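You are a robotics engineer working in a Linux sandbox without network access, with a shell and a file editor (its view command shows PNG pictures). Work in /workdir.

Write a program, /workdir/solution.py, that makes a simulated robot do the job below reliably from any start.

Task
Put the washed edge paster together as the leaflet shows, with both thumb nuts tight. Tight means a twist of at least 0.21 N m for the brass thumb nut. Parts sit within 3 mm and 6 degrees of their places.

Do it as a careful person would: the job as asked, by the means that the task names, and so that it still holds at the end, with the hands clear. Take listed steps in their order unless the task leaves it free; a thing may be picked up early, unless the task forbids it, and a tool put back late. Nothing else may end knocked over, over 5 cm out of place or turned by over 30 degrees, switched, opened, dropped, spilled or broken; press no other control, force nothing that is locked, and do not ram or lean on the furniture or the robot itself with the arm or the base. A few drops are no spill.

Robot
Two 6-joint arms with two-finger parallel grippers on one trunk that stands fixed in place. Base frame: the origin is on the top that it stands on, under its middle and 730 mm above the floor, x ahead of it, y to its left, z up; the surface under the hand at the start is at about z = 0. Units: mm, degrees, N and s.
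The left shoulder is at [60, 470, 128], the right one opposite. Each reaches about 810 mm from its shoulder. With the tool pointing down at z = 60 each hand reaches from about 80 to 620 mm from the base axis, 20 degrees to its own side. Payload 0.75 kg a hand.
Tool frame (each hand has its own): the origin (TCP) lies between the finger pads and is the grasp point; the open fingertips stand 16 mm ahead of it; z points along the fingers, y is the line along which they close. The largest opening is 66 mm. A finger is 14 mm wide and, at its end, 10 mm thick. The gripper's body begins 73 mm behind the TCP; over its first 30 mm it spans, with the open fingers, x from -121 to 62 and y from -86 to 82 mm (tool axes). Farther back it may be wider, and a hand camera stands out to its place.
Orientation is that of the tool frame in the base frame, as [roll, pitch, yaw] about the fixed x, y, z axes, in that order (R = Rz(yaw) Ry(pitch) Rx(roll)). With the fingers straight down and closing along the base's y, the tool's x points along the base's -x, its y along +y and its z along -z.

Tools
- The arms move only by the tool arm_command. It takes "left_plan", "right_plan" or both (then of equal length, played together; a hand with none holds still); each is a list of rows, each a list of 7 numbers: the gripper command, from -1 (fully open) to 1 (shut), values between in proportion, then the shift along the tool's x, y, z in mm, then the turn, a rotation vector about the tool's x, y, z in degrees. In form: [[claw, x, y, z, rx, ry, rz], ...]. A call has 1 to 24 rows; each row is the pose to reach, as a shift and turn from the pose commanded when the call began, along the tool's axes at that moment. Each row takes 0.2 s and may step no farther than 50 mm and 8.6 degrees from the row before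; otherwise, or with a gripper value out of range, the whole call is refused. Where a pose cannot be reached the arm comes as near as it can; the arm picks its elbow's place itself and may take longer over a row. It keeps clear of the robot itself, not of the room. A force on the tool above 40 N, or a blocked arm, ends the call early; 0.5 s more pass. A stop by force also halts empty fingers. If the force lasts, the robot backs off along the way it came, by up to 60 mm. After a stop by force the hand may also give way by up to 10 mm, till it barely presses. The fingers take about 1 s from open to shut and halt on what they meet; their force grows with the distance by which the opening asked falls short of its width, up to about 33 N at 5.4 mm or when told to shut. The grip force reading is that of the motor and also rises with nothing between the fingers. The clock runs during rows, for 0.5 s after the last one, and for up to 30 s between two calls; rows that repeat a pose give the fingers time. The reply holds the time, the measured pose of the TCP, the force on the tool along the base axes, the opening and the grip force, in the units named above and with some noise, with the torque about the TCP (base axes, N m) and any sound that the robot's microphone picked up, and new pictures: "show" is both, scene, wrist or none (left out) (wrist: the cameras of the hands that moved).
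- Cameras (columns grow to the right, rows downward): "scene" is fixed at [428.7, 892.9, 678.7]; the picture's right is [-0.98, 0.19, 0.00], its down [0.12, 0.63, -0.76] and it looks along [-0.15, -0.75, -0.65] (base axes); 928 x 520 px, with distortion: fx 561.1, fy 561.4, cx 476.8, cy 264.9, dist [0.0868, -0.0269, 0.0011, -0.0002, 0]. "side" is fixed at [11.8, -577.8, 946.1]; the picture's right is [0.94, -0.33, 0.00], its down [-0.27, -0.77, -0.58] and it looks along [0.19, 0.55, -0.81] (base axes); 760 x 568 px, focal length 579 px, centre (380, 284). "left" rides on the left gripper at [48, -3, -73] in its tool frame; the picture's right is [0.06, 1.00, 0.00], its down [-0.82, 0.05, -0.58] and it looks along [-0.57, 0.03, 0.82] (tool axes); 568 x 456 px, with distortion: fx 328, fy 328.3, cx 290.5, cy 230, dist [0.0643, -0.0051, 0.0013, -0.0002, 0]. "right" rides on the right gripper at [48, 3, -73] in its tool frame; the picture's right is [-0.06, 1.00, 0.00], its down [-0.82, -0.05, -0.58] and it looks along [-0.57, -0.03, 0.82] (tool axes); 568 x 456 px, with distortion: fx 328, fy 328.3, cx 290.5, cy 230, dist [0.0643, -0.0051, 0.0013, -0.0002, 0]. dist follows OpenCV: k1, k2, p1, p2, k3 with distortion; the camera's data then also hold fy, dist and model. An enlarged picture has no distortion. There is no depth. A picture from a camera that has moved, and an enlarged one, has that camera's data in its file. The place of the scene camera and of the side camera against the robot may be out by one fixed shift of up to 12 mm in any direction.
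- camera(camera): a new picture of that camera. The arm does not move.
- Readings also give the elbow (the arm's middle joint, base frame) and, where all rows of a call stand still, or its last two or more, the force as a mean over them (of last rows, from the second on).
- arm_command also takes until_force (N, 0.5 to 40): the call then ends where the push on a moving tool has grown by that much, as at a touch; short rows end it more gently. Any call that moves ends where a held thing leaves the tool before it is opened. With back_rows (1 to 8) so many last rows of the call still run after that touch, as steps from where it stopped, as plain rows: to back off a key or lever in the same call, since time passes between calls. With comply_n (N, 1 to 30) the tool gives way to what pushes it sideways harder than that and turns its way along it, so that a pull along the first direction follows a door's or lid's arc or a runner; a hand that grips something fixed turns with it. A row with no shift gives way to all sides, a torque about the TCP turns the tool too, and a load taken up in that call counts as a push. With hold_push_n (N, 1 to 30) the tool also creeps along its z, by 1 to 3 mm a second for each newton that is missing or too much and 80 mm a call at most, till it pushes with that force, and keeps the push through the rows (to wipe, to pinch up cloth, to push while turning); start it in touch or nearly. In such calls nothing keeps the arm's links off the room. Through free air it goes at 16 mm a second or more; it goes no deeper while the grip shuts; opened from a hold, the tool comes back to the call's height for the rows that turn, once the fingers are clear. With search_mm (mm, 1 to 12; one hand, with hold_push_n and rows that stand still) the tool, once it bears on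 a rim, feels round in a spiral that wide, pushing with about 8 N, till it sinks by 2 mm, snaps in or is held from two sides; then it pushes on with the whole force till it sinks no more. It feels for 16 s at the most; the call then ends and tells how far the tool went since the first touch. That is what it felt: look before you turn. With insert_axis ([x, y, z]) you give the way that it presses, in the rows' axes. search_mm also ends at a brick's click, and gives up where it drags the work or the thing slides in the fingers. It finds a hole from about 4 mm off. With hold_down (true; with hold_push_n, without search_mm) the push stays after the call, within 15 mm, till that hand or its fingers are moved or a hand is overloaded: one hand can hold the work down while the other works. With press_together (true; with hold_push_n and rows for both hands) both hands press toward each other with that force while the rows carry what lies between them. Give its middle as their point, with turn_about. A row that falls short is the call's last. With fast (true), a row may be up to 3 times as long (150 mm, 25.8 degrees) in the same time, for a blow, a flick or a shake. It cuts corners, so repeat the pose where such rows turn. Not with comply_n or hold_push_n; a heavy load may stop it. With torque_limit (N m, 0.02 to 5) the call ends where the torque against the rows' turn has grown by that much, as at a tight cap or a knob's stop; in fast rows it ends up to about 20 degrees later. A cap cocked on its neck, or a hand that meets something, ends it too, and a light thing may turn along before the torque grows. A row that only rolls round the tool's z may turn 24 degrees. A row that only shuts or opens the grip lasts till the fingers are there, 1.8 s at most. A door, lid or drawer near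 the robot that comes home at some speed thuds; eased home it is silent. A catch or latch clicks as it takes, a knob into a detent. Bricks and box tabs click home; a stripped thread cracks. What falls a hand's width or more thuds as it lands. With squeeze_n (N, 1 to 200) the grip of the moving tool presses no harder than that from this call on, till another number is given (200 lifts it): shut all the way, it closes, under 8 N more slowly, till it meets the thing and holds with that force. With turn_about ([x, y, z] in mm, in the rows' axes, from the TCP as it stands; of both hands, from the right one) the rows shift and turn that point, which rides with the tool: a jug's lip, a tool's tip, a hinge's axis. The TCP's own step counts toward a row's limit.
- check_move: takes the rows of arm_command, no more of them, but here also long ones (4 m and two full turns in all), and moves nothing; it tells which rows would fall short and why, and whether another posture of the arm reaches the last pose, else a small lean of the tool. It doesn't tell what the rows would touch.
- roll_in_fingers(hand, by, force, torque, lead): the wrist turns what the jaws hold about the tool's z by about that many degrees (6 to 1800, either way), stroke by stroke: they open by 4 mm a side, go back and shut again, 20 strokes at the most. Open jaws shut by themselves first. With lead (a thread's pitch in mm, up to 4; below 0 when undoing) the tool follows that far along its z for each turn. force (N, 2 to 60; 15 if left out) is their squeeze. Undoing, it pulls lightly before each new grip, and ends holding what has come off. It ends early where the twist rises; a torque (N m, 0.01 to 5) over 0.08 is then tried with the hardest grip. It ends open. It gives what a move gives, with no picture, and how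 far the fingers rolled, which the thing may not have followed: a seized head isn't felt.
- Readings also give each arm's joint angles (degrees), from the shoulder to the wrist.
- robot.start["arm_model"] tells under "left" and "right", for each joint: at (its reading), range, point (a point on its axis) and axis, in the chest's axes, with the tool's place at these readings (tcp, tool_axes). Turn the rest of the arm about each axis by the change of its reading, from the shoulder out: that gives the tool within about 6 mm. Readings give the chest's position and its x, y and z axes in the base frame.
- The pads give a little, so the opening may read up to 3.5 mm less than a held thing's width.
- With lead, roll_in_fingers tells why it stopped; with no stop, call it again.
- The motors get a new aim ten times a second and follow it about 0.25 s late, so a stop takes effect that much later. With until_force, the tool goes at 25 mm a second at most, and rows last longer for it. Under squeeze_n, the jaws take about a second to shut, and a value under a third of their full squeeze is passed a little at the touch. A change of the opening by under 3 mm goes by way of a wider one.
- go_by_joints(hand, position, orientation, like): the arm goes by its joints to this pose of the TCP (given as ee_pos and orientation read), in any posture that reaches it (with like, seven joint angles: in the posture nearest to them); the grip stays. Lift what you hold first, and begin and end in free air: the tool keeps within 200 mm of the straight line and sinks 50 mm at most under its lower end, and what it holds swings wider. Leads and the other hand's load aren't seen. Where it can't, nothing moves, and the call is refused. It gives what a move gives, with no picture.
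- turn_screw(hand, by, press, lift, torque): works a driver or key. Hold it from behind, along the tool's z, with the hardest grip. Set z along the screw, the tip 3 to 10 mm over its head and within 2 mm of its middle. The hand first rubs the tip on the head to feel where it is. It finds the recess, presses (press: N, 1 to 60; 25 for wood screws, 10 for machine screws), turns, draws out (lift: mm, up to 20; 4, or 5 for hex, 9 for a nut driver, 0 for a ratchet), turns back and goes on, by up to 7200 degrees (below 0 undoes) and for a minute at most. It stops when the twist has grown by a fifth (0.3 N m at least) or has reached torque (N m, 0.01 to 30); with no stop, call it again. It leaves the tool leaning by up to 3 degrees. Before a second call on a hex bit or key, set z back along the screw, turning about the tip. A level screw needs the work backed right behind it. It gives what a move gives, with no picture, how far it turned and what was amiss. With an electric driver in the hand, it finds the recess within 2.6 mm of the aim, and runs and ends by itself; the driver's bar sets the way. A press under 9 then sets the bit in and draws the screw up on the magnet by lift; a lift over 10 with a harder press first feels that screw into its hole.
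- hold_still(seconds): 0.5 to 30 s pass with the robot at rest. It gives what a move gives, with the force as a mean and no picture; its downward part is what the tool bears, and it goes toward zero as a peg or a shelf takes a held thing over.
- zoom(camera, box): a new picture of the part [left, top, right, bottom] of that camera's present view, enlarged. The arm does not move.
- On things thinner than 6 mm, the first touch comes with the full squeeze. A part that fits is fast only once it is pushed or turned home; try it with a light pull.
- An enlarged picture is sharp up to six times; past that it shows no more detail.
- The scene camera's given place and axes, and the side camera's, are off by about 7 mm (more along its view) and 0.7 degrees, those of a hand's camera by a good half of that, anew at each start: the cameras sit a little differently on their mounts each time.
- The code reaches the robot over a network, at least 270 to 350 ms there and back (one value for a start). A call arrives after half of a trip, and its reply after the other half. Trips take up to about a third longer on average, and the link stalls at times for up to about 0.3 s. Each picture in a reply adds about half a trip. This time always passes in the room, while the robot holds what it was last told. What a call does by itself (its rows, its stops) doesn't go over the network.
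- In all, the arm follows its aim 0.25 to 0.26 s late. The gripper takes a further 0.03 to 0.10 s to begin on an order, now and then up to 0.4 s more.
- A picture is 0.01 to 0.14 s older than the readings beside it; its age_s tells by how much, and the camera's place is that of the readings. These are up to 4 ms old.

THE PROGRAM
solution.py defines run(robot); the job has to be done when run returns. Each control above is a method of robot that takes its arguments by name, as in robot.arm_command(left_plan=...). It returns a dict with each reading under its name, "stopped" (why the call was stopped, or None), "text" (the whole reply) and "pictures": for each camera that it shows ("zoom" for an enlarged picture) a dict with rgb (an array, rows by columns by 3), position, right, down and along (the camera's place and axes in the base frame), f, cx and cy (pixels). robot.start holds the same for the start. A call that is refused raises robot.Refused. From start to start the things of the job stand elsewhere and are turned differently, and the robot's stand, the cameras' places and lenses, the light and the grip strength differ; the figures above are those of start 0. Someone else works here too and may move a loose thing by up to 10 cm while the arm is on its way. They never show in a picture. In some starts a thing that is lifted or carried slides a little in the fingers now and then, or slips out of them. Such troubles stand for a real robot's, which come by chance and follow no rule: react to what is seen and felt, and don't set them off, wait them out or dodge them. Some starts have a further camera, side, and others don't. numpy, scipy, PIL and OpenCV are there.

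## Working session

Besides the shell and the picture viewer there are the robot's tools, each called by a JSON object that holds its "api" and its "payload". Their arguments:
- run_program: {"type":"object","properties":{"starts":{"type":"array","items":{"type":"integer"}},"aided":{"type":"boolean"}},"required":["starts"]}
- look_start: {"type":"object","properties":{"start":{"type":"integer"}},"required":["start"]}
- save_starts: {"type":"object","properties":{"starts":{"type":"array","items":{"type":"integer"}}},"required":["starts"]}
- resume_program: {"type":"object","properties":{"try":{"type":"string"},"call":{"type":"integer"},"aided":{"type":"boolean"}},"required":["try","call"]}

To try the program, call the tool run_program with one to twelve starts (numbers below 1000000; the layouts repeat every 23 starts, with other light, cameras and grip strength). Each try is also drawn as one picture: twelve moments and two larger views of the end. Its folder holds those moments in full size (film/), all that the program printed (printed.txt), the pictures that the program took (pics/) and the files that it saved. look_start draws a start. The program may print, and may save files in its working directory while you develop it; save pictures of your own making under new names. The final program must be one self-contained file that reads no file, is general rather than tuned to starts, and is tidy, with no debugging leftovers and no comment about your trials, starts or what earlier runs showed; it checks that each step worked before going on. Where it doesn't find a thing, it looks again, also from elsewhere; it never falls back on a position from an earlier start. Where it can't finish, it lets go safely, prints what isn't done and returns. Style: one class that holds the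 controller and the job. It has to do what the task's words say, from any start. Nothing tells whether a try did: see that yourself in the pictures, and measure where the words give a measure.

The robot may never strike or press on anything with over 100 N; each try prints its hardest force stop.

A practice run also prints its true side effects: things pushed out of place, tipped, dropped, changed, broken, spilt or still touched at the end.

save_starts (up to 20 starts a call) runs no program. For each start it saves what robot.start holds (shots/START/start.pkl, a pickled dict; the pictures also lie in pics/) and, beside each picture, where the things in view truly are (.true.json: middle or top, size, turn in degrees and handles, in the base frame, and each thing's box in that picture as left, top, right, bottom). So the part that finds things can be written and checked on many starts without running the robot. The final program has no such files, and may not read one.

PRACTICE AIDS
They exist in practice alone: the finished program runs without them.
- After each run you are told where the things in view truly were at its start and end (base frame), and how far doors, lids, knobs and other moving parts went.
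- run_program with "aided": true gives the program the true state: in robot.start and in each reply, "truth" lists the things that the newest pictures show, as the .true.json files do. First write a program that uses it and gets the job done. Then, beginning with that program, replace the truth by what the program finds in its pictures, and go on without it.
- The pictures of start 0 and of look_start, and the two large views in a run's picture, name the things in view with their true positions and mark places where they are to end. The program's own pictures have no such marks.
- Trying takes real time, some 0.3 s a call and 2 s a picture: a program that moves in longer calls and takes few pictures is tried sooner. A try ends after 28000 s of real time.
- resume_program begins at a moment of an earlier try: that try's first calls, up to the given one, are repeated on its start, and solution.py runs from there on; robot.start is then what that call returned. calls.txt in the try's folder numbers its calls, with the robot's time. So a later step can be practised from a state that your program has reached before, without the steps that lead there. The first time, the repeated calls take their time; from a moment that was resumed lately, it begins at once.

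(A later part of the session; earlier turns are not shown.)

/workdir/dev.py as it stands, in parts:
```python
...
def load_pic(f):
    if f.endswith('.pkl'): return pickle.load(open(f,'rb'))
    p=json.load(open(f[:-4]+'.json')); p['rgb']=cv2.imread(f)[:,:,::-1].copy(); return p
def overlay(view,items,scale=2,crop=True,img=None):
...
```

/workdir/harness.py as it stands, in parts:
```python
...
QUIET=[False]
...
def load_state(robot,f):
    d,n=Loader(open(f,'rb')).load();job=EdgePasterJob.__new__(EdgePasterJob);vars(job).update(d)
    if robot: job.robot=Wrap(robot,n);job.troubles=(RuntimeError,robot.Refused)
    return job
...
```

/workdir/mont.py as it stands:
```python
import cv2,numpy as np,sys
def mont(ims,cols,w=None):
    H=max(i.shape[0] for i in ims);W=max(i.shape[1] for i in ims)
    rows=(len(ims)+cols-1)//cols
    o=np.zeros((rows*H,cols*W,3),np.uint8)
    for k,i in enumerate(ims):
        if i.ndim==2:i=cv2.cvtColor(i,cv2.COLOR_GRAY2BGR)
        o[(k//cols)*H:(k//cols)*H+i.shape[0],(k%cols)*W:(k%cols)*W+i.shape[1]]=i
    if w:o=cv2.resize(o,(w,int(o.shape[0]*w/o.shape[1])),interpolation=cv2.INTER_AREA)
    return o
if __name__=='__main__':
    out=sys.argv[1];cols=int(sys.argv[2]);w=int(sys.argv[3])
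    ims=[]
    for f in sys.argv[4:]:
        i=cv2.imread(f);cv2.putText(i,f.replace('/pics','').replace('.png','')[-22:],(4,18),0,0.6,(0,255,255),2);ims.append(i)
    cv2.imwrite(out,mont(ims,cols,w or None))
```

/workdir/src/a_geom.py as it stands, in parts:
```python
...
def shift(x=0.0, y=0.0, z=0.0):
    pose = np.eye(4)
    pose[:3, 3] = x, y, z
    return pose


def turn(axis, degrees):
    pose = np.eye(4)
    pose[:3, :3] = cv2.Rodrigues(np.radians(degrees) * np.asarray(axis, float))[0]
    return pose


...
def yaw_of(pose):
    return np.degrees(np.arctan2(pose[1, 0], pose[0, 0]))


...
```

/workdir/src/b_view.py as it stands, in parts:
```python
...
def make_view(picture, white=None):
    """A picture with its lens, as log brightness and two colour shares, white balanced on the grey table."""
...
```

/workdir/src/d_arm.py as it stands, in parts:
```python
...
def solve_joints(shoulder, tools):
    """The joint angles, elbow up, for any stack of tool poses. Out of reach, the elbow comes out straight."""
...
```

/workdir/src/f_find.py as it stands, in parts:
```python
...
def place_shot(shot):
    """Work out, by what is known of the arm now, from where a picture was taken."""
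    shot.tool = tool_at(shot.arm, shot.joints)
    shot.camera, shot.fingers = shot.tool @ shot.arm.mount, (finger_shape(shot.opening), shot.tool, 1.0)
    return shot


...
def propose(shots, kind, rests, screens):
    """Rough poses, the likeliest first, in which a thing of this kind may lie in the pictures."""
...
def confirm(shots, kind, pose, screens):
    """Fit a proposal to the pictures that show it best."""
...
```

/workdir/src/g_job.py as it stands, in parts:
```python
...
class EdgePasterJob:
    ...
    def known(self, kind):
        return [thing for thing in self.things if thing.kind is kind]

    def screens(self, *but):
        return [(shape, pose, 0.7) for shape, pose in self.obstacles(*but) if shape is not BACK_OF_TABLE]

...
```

```bash
cd /workdir; export OMP_NUM_THREADS=1 OPENBLAS_NUM_THREADS=1; ls runs/025_start48/pics | head -8; ls runs/025_start48/pics | wc -l; ls runs/025_start47/pics | tail -4; cat >> harness.py <<'EOF'
def load_shots(run,job,first=0,last=9999,opening=66):
    out=[]
    for f in sorted(glob.glob(f'/workdir/runs/{run}*/pics/*.png'),key=lambda f:int(os.path.basename(f).split('_')[0])):
        n,h=os.path.basename(f)[:-4].split('_')[:2]
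        if h in('left','right') and first<=int(n)<=last and int(n)>0:
            arm=job.arms[h=='right'];view=make_view(load_pic(f))
            out.append(place_shot(Record(view=view,arm=arm,joints=solve_joints(arm.drawn_shoulder,view.pose@inv(arm.drawn_mount)),opening=opening,n=int(n))))
    return out
def sheet(shots,items,cols=4,width=1900,f='v/a.jpg'):
    fs=[]
    for s in shots:
        b=inv(s.camera);cv2.imwrite(f'/workdir/v/{s.n}.png',overlay(s.view,[(sh,b@p,[]) for sh,p in items],1.0,False));fs.append(f'v/{s.n}.png')
    os.system(f'cd /workdir; python3 mont.py {f} {cols} {width} '+' '.join(fs))
EOF
cat > t25.py <<'EOF'
exec(open('/workdir/harness.py').read());QUIET[0]=True
job=load_state(None,'runs/025_start48/f/state52.pkl');shots=load_shots('025_start48',job);print([s.n for s in shots])
for p in propose(shots,LEAFLET,LEAFLET.rests,[])[:5]:print(p.score,p.pose[:3,3],yaw_of(p.pose))
for P in (job.known(LEAFLET)[0].pose,shift(608,-8,0)@turn(Z,-88)):
    f=confirm(shots,LEAFLET,P,job.screens(job.known(LEAFLET)[0]));print(f.quality,f.support,f.outer_support,f.count,f.pose[:3,3])
sheet(shots[:20],[(LEAFLET.shape,f.pose)],5)
EOF
python3 t25.py
```

```text
000_left.json
000_left.png
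000_right.json
000_right.png
000_scene.json
000_scene.png
000_side.json
000_side.png
56
996_left.json
996_left.png
998_left.json
998_left.png
[6, 9, 11, 14, 18, 21, 24, 31, 33, 36, 40, 43, 45, 48, 50, 53, 55, 59, 63, 66, 68, 72, 76, 78]
0.2919991000255906 [600.59 118.28   0.  ] -83.95646385768984
0.61701113 0.61701113 0.61701113 515 [606.47 119.59   0.45]
0.99970585 0.99970585 0.99970585 343 [608.59  -9.96   0.97]
```

View /workdir/v/a.jpg

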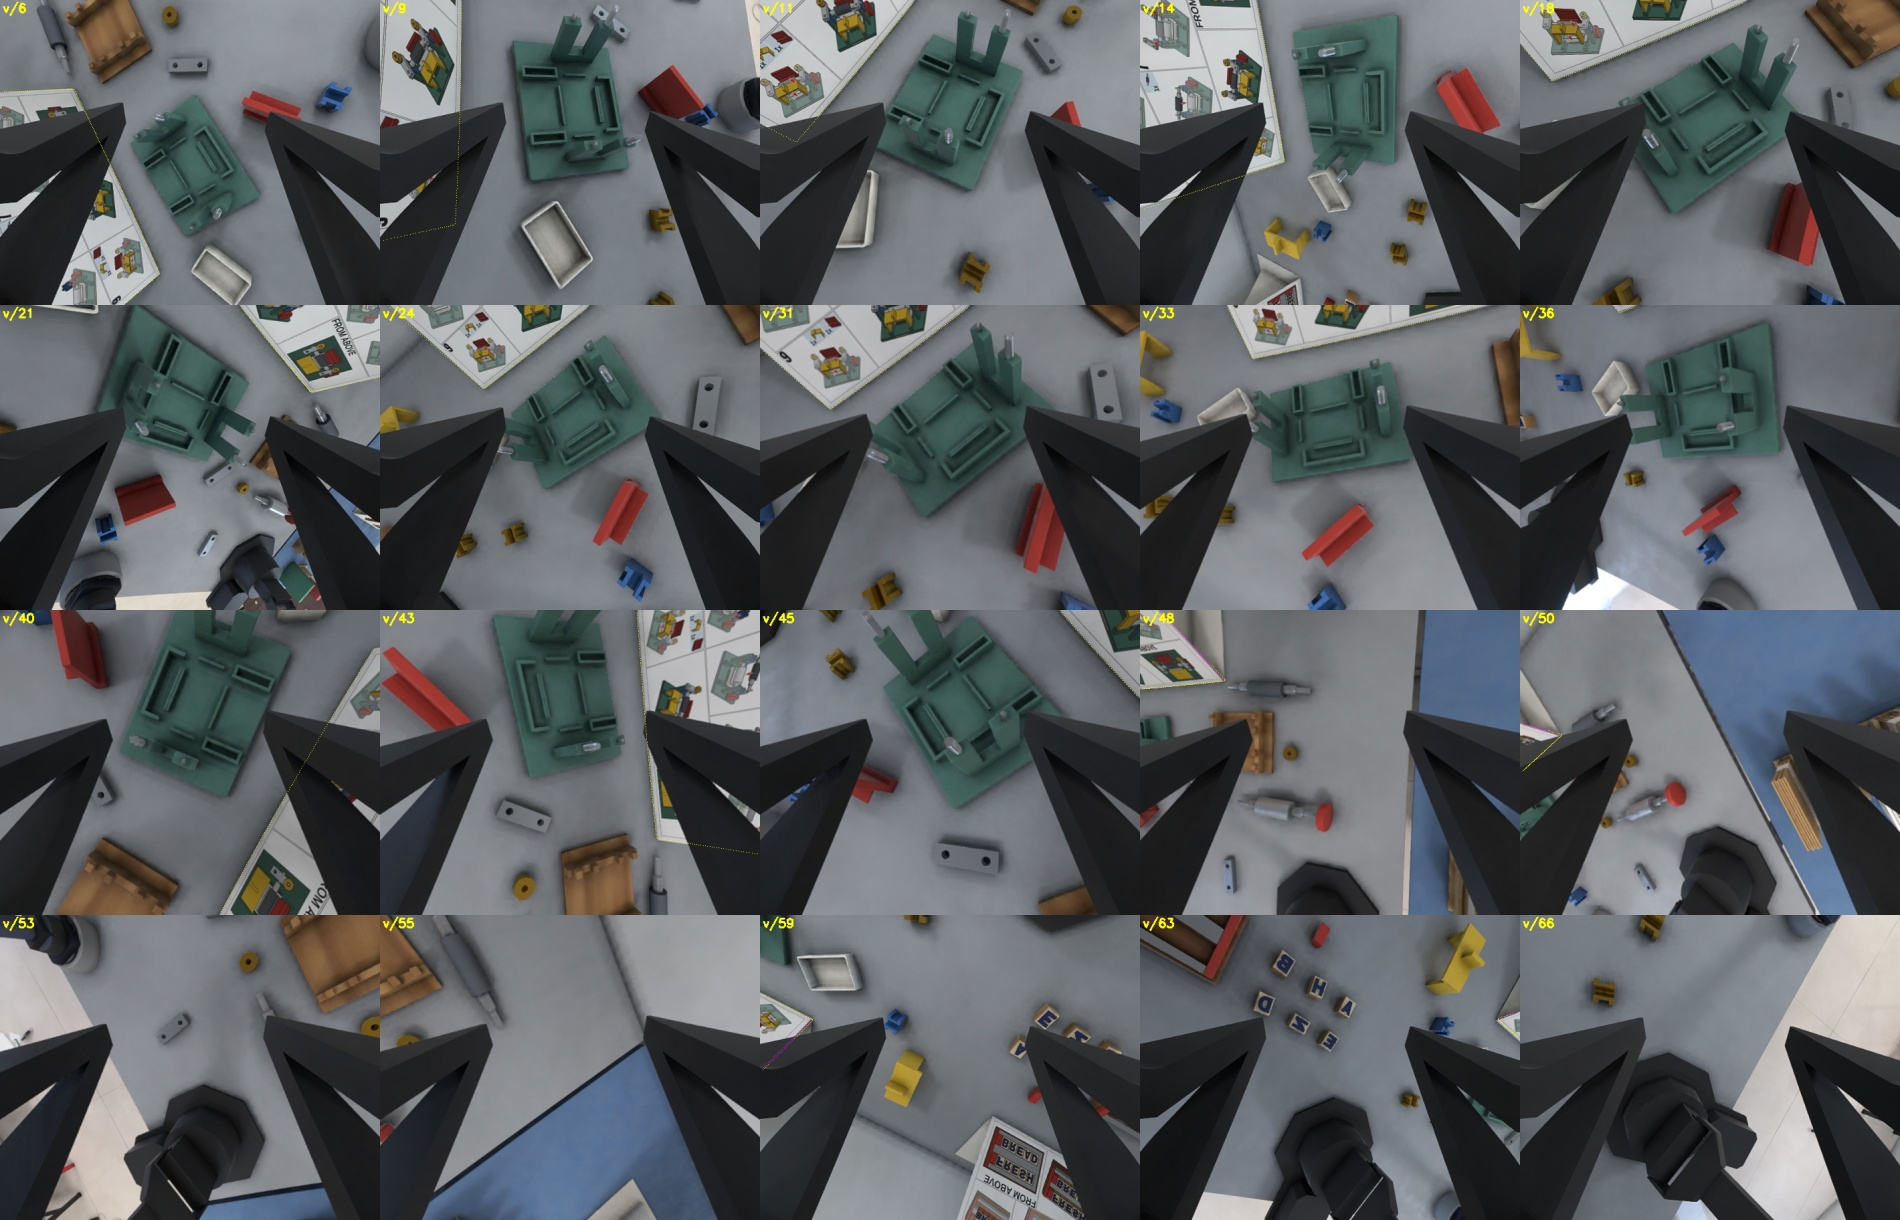

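```bash
cd /workdir; wc -l src/*; cat src/a_geom.py src/b_view.py
```

```text
  173 src/a_geom.py
  261 src/b_view.py
  239 src/c_models.py
  169 src/d_arm.py
  299 src/e_plan.py
  139 src/f_find.py
  711 src/g_job.py
 1991 total
import functools
import itertools
from types import SimpleNamespace as Record

import cv2
import numpy as np
from scipy.ndimage import gaussian_filter1d, maximum_filter1d
from scipy.spatial import ConvexHull
from scipy.spatial.transform import Rotation

X, Y, Z = np.eye(3)
DOWN = np.diag([-1.0, 1.0, -1.0, 1.0])


# ---------------------------------------------------------------- poses (4 x 4, mm, degrees)

def shift(x=0.0, y=0.0, z=0.0):
    pose = np.eye(4)
    pose[:3, 3] = x, y, z
    return pose


def turn(axis, degrees):
    pose = np.eye(4)
    pose[:3, :3] = cv2.Rodrigues(np.radians(degrees) * np.asarray(axis, float))[0]
    return pose


def inv(pose):
    out = np.eye(4)
    out[:3, :3] = pose[:3, :3].T
    out[:3, 3] = -pose[:3, :3].T @ pose[:3, 3]
    return out


def carry(pose, points):
    return points @ pose[:3, :3].T + pose[:3, 3]


def from_step(step):
    """The pose that shifts by step[:3] and turns by the rotation vector step[3:]."""
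    pose = turn(step[3:], 1.0)
    pose[:3, 3] = step[:3]
    return pose


def to_step(pose):
    return np.r_[pose[:3, 3], np.degrees(Rotation.from_matrix(pose[:3, :3]).as_rotvec())]


def unit(vectors):
    return vectors / (np.linalg.norm(vectors, axis=-1, keepdims=True) + 1e-12)


def yaw_of(pose):
    return np.degrees(np.arctan2(pose[1, 0], pose[0, 0]))


def wrap(degrees):
    return (degrees + 180.0) % 360.0 - 180.0


# ---------------------------------------------------------------- shapes: unions of convex solids

def solid(corners, colour=None, rounding=0.0):
    """A convex solid. One without a colour is only kept clear of, and never looked for in a picture."""
    return Record(corners=np.array(corners, float), colour=colour, rounding=rounding)


def block(xs, ys, zs, colour=None, rounding=0.0):
    return solid(list(itertools.product(xs, ys, zs)), colour, rounding)


def circle(radius, sides):
    angles = np.arange(sides) * 2 * np.pi / sides
    return radius * np.c_[np.cos(angles), np.sin(angles)]


def peg(x, y, profile, colour=None, sides=16):
    """An upright round solid; profile lists (z, radius)."""
    return solid([(x + a, y + b, z) for z, r in profile for a, b in circle(r, sides)], colour)


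def drum(profile, colour, sides=24):
    """A round solid about the x axis; profile lists (x, radius)."""
    return solid([(x, a, b) for x, r in profile for a, b in circle(r, sides)], colour)


def faces_and_edges(corners):
    hull = ConvexHull(corners)
    _, first, face_of = np.unique(hull.equations.round(5) + 0.0, axis=0, return_index=True, return_inverse=True)
    planes, face_of, edges = hull.equations[first], face_of.ravel(), []
    for i, triangle in enumerate(hull.simplices):
        for k, j in enumerate(hull.neighbors[i]):
            if j > i and planes[face_of[i], :3] @ planes[face_of[j], :3] < 0.99999:
                a, b = np.delete(triangle, k)
                edges.append((corners[a], corners[b], planes[face_of[i], :3], planes[face_of[j], :3]))
    return planes, edges


def depth_inside(shape, points):
    """How deep each point lies in the shape (below 0: about how far outside)."""
    height = shape.planes[:, :3] @ points.T + shape.planes[:, 3:]
    return -np.min([face.max(axis=0) for face in np.split(height, shape.first_plane[1:])], axis=0)


def make_shape(solids, rims=(), spacing=1.0, coarse=5.0):
    """Planes for ray and clearance tests, and points along the edges that a camera can see.

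    rims are further outlines on its top or bottom, such as holes, as (corner points, colour)."""
    planes, rows, colours, wire = [], [], [], []

    def add_edge(a, b, normal_a, normal_b, rounding, colour):
        count = max(1, round(np.linalg.norm(b - a) / spacing))
        for share in (np.arange(count) + 0.5) / count:
            rows.append(np.r_[a + share * (b - a), unit(b - a), normal_a, normal_b, rounding])
            colours.append(colour)

    for part in solids:
        faces, edges = faces_and_edges(part.corners)
        planes.append(faces)
        for edge in edges:
            wire.append(np.linspace(edge[0], edge[1], int(np.linalg.norm(edge[1] - edge[0]) / coarse) + 2))
            if part.colour:
                add_edge(*edge, part.rounding, part.colour)
    for outline, colour in rims:
        facing = Z if outline[0, 2] > 0 else -Z
        for a, b in zip(outline, np.roll(outline, -1, axis=0)):
            add_edge(a, b, facing, facing, -1.0, colour)
    corners = np.vstack([part.corners for part in solids])
    shape = Record(solids=solids, planes=np.vstack(planes), low=corners.min(axis=0), high=corners.max(axis=0),
                   first_plane=np.cumsum([0] + [len(p) for p in planes[:-1]]), corners=corners)
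    wire = np.vstack(wire)
    shape.wire = wire[np.unique((wire / 2).round(), axis=0, return_index=True)[1]]
    shape.middle = (shape.low + shape.high) / 2
    shape.radius = np.linalg.norm(corners - shape.middle, axis=1).max()
    if rows:
        rows = np.array(rows)
        points, normal_a, normal_b, rim = rows[:, :3], rows[:, 6:9], rows[:, 9:12], rows[:, 12] < 0
        overlap = (normal_a * normal_b).sum(axis=1, keepdims=True)
        covered = sum(depth_inside(shape, points + 0.15 * face + 0.3 * unit(overlap * face - other)) > 0
                      for face, other in ((normal_a, normal_b), (normal_b, normal_a)))
        keep = np.flatnonzero(rim | (covered == 0))
        keep = np.random.default_rng(0).permutation(keep)
        shape.edge = Record(point=points[keep], along=rows[keep, 3:6], normal_a=normal_a[keep],
                            normal_b=normal_b[keep], rounding=np.maximum(rows[keep, 12], 0), rim=rim[keep],
                            colour=np.array(colours)[keep])
    return shape


def gap_between(shape_a, pose_a, shape_b, pose_b, far=30.0):
    """About how far apart two shapes are; below 0 where they overlap, and at most far."""
    if np.linalg.norm(carry(pose_a, shape_a.middle) - carry(pose_b, shape_b.middle)) > (
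            shape_a.radius + shape_b.radius + far):
        return far
    gap, between = far, inv(pose_b) @ pose_a
    for shape, points in ((shape_b, carry(between, shape_a.wire)), (shape_a, carry(inv(between), shape_b.wire))):
        points = points[((points > shape.low - gap) & (points < shape.high + gap)).all(axis=1)]
        if len(points):
            gap = min(gap, -depth_inside(shape, points).max())
    return gap


def hidden_by(shape, eye, points, margin=0.0):
    """Whether the shape, grown by margin, lies between the eye and each point (all in the shape's axes)."""
    normals = shape.planes[:, :3].astype(np.float32)
    start = normals @ eye.astype(np.float32) + (shape.planes[:, 3] - margin).astype(np.float32)
    slope = (points - eye).astype(np.float32) @ normals.T
    slope[np.abs(slope) < 1e-6] = 1e-6
    cross = -start / slope
    enter = np.maximum.reduceat(np.where(slope < 0, cross, 0.0), shape.first_plane, axis=1)
    leave = np.minimum.reduceat(np.where(slope > 0, cross, 1.0), shape.first_plane, axis=1)
    return (enter < leave).any(axis=1)


# ---------------------------------------------------------------- pictures

def camera_pose(picture):
    pose = np.eye(4)
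    u, _, vt = np.linalg.svd(np.c_[picture["right"], picture["down"], picture["along"]])
    pose[:3, :3], pose[:3, 3] = u @ vt, picture["position"]
    return pose


def make_view(picture, white=None):
    """A picture with its lens, as log brightness and two colour shares, white balanced on the grey table."""
    rgb = np.asarray(picture["rgb"], np.float32) + 6.0
    if white is None:
        sample = rgb[::4, ::4].reshape(-1, 3)
        sample = sample[(sample.min(axis=1) > 65) & (sample.max(axis=1) < 1.35 * sample.min(axis=1))]
        white = np.median(sample / sample.mean(axis=1, keepdims=True), axis=0) if len(sample) > 50 else np.ones(3)
    rgb = cv2.GaussianBlur(rgb / np.float32(white), (0, 0), 0.7)
    red, green, blue = cv2.split(rgb)
    total = red + green + blue
    tone = cv2.merge([np.log(total / 3), 2.12 * (red - green) / total, 1.22 * (red + green - 2 * blue) / total])
    return Record(rgb=picture["rgb"], tone=tone, white=white, pose=camera_pose(picture), size=rgb.shape[1::-1],
                  focal=np.array([picture["f"], picture.get("fy", picture["f"])]), masks={}, slopes=None,
                  centre=np.array([picture["cx"], picture["cy"]]) - 0.5,
                  dist=np.array(picture.get("dist", np.zeros(5)), float))


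def project(view, points):
    """Pixels of points given in the camera's axes."""
    depth = np.maximum(points[..., 2], 1.0)
    x, y = points[..., 0] / depth, points[..., 1] / depth
    k1, k2, p1, p2, fx, fy, cx, cy = np.r_[view.dist[:4], view.focal, view.centre].tolist()
    square = np.minimum(x * x + y * y, 2.0)
    gain = 1 + square * (k1 + k2 * square) + 2 * p1 * y + 2 * p2 * x
    return np.stack([(x * gain + p2 * square) * fx + cx, (y * gain + p1 * square) * fy + cy], axis=-1)


def in_picture(view, pixels, border=2):
    columns, rows = pixels[..., 0], pixels[..., 1]
    return (np.minimum(columns, rows) >= border) & (columns < view.size[0] - border) & (rows < view.size[1] - border)


HUES = {"green": (188, 22, 0.14), "blue": (246, 14, 0.28), "red": (33, 9, 0.42), "gold": (73, 8, 0.42),
        "wood": (57, 6, 0.28)}
GREYS = ("steel", "white", "black")


def colour_mask(view, colour):
    """How well, from 0 to 1, each pixel has the colour. Paper is what outshines the table."""
    if colour not in view.masks:
        a, b = view.tone[..., 1], view.tone[..., 2]
        strength = np.hypot(a, b)
        if colour in HUES:
            hue, width, least = HUES[colour]
            off = np.abs(wrap(np.degrees(np.arctan2(b, a)) - hue))
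            mask = np.clip(2.0 - off / width, 0, 1) * np.clip(2 * strength / least - 1, 0, 1)
        else:
            mask = np.clip(2.5 - strength / 0.1, 0, 1)
        if colour == "paper":
            light = view.tone[..., 0]
            mask *= np.clip((light - np.percentile(light[light > light.mean() - 0.2], 30)) / 0.2 - 0.6, 0, 1)
        view.masks[colour] = mask.astype(np.float32)
    return view.masks[colour]


def sample(image, pixels):
    pixels = pixels.astype(np.float32)
    return cv2.remap(image, pixels[..., 0], pixels[..., 1], cv2.INTER_LINEAR, borderMode=cv2.BORDER_REPLICATE)


def outline_mask(view, shape, pose):
    """The pixels that the shape covers when it has this pose in the camera's axes."""
    mask = np.zeros(view.size[::-1], np.uint8)
    for part in shape.solids:
        corners = carry(pose, part.corners)
        ahead, behind = corners[corners[:, 2] > 10], corners[corners[:, 2] <= 10, None]
        if len(ahead):
            cuts = behind + (ahead - behind) * (10 - behind[..., 2:]) / (ahead[:, 2:] - behind[..., 2:])
            pixels = project(view, np.vstack([ahead, cuts.reshape(-1, 3)]))
            cv2.fillConvexPoly(mask, cv2.convexHull((pixels * 8).round().astype(np.int32)), 1, shift=3)
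    return mask


def visible_edges(view, shape, pose, screens=(), most=500, whole=False):
    """The edge points of a shape that this view shows (whole: also beyond its border). Poses are in its axes.

    screens lists (shape, pose, margin) of other things that may stand in the way."""
    edge, eye = shape.edge, inv(pose)[:3, 3]
    sight = unit(edge.point - eye)
    face_a, face_b = -(edge.normal_a * sight).sum(axis=1), -(edge.normal_b * sight).sum(axis=1)
    contour = face_a * face_b < 0
    sharp = (edge.normal_a * edge.normal_b).sum(axis=1) < 0.8
    crease = (np.minimum(face_a, face_b) > 0.08) & (sharp | edge.rim) & (edge.colour != "black")
    side = np.cross(sight, edge.along)
    index = np.flatnonzero((contour | crease) & (np.linalg.norm(side, axis=1) > 0.25))
    if not whole:
        index = index[in_picture(view, project(view, carry(pose, edge.point[index])), 3)]
    index = index[:3 * most]
    middle = unit(edge.normal_a[index] + edge.normal_b[index])
    side = unit(side[index])
    side *= np.where((side * middle).sum(axis=1) < 0, -1, 1)[:, None]
    clear = ~hidden_by(shape, eye, edge.point[index] + 0.2 * middle - 0.3 * sight[index])
    points = edge.point[index] + edge.rounding[index, None] * (
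        np.where(contour[index, None], side, middle) - np.sqrt(2) * middle)
    seen = carry(pose, points)
    clear &= seen[:, 2] > 20
    for other, other_pose, margin in screens:
        back = inv(other_pose)
        clear[clear] = ~hidden_by(other, back[:3, 3], carry(back, seen[clear]), margin)
    keep = np.flatnonzero(clear)[:most]
    index, points, seen, side = index[keep], points[keep], seen[keep], side[keep]
    pixels = project(view, seen)
    tangent = unit(project(view, seen + 0.1 * edge.along[index] @ pose[:3, :3].T) - pixels)
    normal = np.c_[tangent[:, 1], -tangent[:, 0]]
    outward = project(view, seen + 0.1 * side @ pose[:3, :3].T) - pixels
    normal *= np.where((normal * outward).sum(axis=1) < 0, -1, 1)[:, None]
    outer = contour[index] & ~hidden_by(shape, eye, eye + 1.6 * (edge.point[index] + 1.5 * side - eye))
    return Record(index=index, point=points, pixel=pixels, normal=normal, contour=contour[index], outer=outer,
                  colour=edge.colour[index])


def slopes_of(view):
    if view.slopes is None:
        weighted = view.tone * np.float32([1.0, 1.3, 1.3])
        view.slopes = [cv2.Scharr(weighted, -1, *order, scale=1 / 32) for order in ((1, 0), (0, 1))]
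    return view.slopes


def edge_strength(view, edges, reach):
    """For each edge point, how much the picture looks like that edge at -reach .. reach pixels across it."""
    normal = edges.normal[:, None, :]
    tangent = normal[..., ::-1] * (1, -1)
    line = edges.pixel[:, None, :] + np.arange(-reach, reach + 1)[None, :, None] * normal
    slope_x, slope_y = (sum(sample(s, line + k * tangent) for k in (-2, -1, 0, 1, 2)) / 5 for s in slopes_of(view))
    across = np.linalg.norm(slope_x * normal[..., :1] + slope_y * normal[..., 1:], axis=2)
    along = np.linalg.norm(slope_x * tangent[..., :1] + slope_y * tangent[..., 1:], axis=2)
    weight = np.clip(1.5 - 2.5 * along / (across + 1e-4), 0, 1) * in_picture(view, line)
    for colour in set(edges.colour):
        rows = edges.colour == colour
        mask = colour_mask(view, colour)
        inner, beyond = (sample(mask, line[rows] + k * normal[rows]) for k in (-2.5, 2.5))
        if colour in HUES:
            weight[rows] *= np.where(edges.outer[rows, None], inner * (1 - 0.85 * beyond), inner * beyond)
        else:
            weight[rows] *= 0.15 + 0.85 * inner
    return across, weight


def find_peaks(across, weight, count=6):
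    """The strongest few edges on each search line: where they are (pixels) and how good (0 to 1)."""
    before, here, after = across[:, :-2], across[:, 1:-1], across[:, 2:]
    good = np.where((here > before) & (here >= after), weight[:, 1:-1] * here ** 2 / (here ** 2 + 0.02 ** 2), 0)
    place = np.arange(here.shape[1]) - here.shape[1] // 2 + 0.5 * (after - before) / np.maximum(
        2 * here - before - after, 1e-6) * (good > 0)
    best = np.argsort(-good, axis=1)[:, :count]
    return np.take_along_axis(place, best, 1), np.take_along_axis(good, best, 1)


def edge_jacobian(view, edges, pose):
    """Pixels that each edge point moves across its edge for a step of the shape in its own axes."""
    seen = carry(pose, edges.point)
    scale = edges.normal * view.focal / seen[:, 2:]
    pull = np.c_[scale, -(scale * seen[:, :2]).sum(axis=1) / seen[:, 2]] @ pose[:3, :3]
    return np.c_[pull, np.radians(np.cross(edges.point, pull))]


def settle(jacobian, place, good, starts, offset, widths, worth):
    """From each start, climb to the nearest step that lays the edges on peaks. Steps are in units of the prior."""
    steps = starts
    for width in widths:
        miss = place[None] - (steps @ jacobian.T).astype(np.float32)[..., None]
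        like = good[None] * np.exp(-0.5 * (miss / width) ** 2)
        total = like.sum(axis=2) + 0.15
        share = like.sum(axis=2) / total * worth / width ** 2
        pull = (like * miss).sum(axis=2) / total * worth / width ** 2
        stiffness = np.einsum("sn,ni,nj->sij", share, jacobian, jacobian, optimize=True) + np.eye(len(offset))
        steps = steps + np.linalg.solve(stiffness, (pull @ jacobian - steps - offset)[..., None])[..., 0]
    score = worth * np.log(total / 0.15).sum(axis=1) - 0.5 * ((steps + offset) ** 2).sum(axis=1)
    return steps, score, stiffness, like.max(axis=2)


def best_starts(jacobian, place, good, offset, reach, rng, keep=10):
    """Search the whole prior, from coarse to fine, for the steps that lay most edges on peaks."""
    table = np.zeros((len(place), 2 * reach + 1), np.float32)
    np.maximum.at(table, (np.arange(len(place))[:, None], np.clip(place.round().astype(int) + reach, 0, 2 * reach)),
                  good)
    rows, size = np.arange(len(place)) * table.shape[1], len(offset)
    moves, directions = np.linalg.eigh(jacobian.T @ jacobian / len(place))
    moves = np.sqrt(np.maximum(moves, 1e-9))
    steps = np.vstack([np.zeros(size), 1.2 * rng.normal(size=(2500, size)) - offset])
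    width = max(moves.max() / 5, 1.0)
    while True:
        field = gaussian_filter1d(maximum_filter1d(table, int(width) * 2 + 1, axis=1), 0.6 * width, axis=1)
        columns = np.clip((steps @ jacobian.T).round().astype(int) + reach, 0, 2 * reach)
        score = field.ravel()[rows + columns].mean(axis=1) - 0.003 * ((steps + offset) ** 2).sum(axis=1)
        steps = steps[np.argsort(-score)[:60]]
        if width <= 1.0:
            break
        width = max(width / 1.7, 1.0)
        spread = np.minimum(1.3 * width / moves, 0.6)
        steps = np.vstack([steps, np.repeat(steps, 25, axis=0) + rng.normal(size=(1500, size)) * spread @ directions.T])
    chosen = [steps[0]]
    for step in steps[1:]:
        if len(chosen) < keep and min(np.linalg.norm((step - other) @ directions * moves) for other in chosen) > 1.0:
            chosen.append(step)
    return np.array(chosen)


def fit_shape(views, shape, guess, spread, search=True, most=400):
    """Lay a shape's edges on the pictures.

    views lists (view, the camera's pose, screens) in the axes of guess. spread (6 x k) is the square root of
    the guess's covariance, as steps in the shape's own axes. Gives the pose, its covariance and the share of
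    the edges that were found."""
    rng = np.random.default_rng(1)
    offset, pose = np.zeros(spread.shape[1]), guess
    fit = Record(pose=guess, support=0.0, outer_support=0.0, count=0, covariance=spread @ spread.T, score=0.0)
    for stage in ("wide", "near", "fine") if search else ("near", "fine"):
        seen = []
        for view, camera, screens in views:
            back = inv(camera)
            edges = visible_edges(view, shape, back @ pose, [(s, back @ p, m) for s, p, m in screens], most)
            if len(edges.index) >= 8:
                seen.append((view, edges, edge_jacobian(view, edges, back @ pose) @ spread))
        if not seen:
            return fit
        jacobian = np.vstack([item[2] for item in seen])
        doubt = np.percentile(np.linalg.norm(jacobian, axis=1), 90)
        reach = int(np.clip({"wide": 3 * doubt + 4, "near": min(doubt + 4, 9), "fine": 4}[stage], 4, 110))
        peaks = [find_peaks(*edge_strength(view, edges, reach + 1), count=min(reach // 2 + 1, 12))
                 for view, edges, _ in seen]
        place, good = (np.vstack(column).astype(np.float32) for column in zip(*peaks))
        worth = min(1.0, 60.0 / len(place))
        if stage == "fine":
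            starts, widths = np.zeros((1, len(offset))), (1.2, 1.0, 0.8, 0.8, 0.8, 0.8)
        else:
            narrow = 1.0 if stage == "wide" else min(1.0, 3.0 / doubt)
            starts = narrow * best_starts(jacobian * narrow, place, good, offset * narrow, reach, rng)
            widths = (2.0, 1.5, 1.2, 1.0, 1.0)
        steps, score, stiffness, found = settle(jacobian, place, good, starts, offset, widths, worth)
        best = np.argmax(score)
        offset, pose = offset + steps[best], pose @ from_step(spread @ steps[best])
    outer = np.concatenate([edges.outer for _, edges, _ in seen])
    found = np.minimum(found[best] / 0.4, 1.0)
    return Record(pose=pose, support=found.mean(), outer_support=found[outer].mean() if outer.any() else 0.0,
                  count=len(found), covariance=spread @ np.linalg.inv(stiffness[best]) @ spread.T,
                  score=score[best], surprise=np.linalg.norm(offset))


def spread_of(millimetres, degrees, axes=np.eye(4)):
    """A spread (6 x 6) for shifts along and turns about the given axes, which are a pose in the shape's own."""
    spread = np.zeros((6, 6))
    spread[:3, :3] = spread[3:, 3:] = axes[:3, :3]
    spread[:3, 3:] = np.radians(np.cross(axes[:3, 3], axes[:3, :3].T).T)
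    return spread * np.r_[np.broadcast_to(millimetres, 3), np.broadcast_to(degrees, 3)]


def root_of(covariance):
    sizes, directions = np.linalg.eigh(covariance)
    return directions * np.sqrt(np.maximum(sizes, 1e-9))
```

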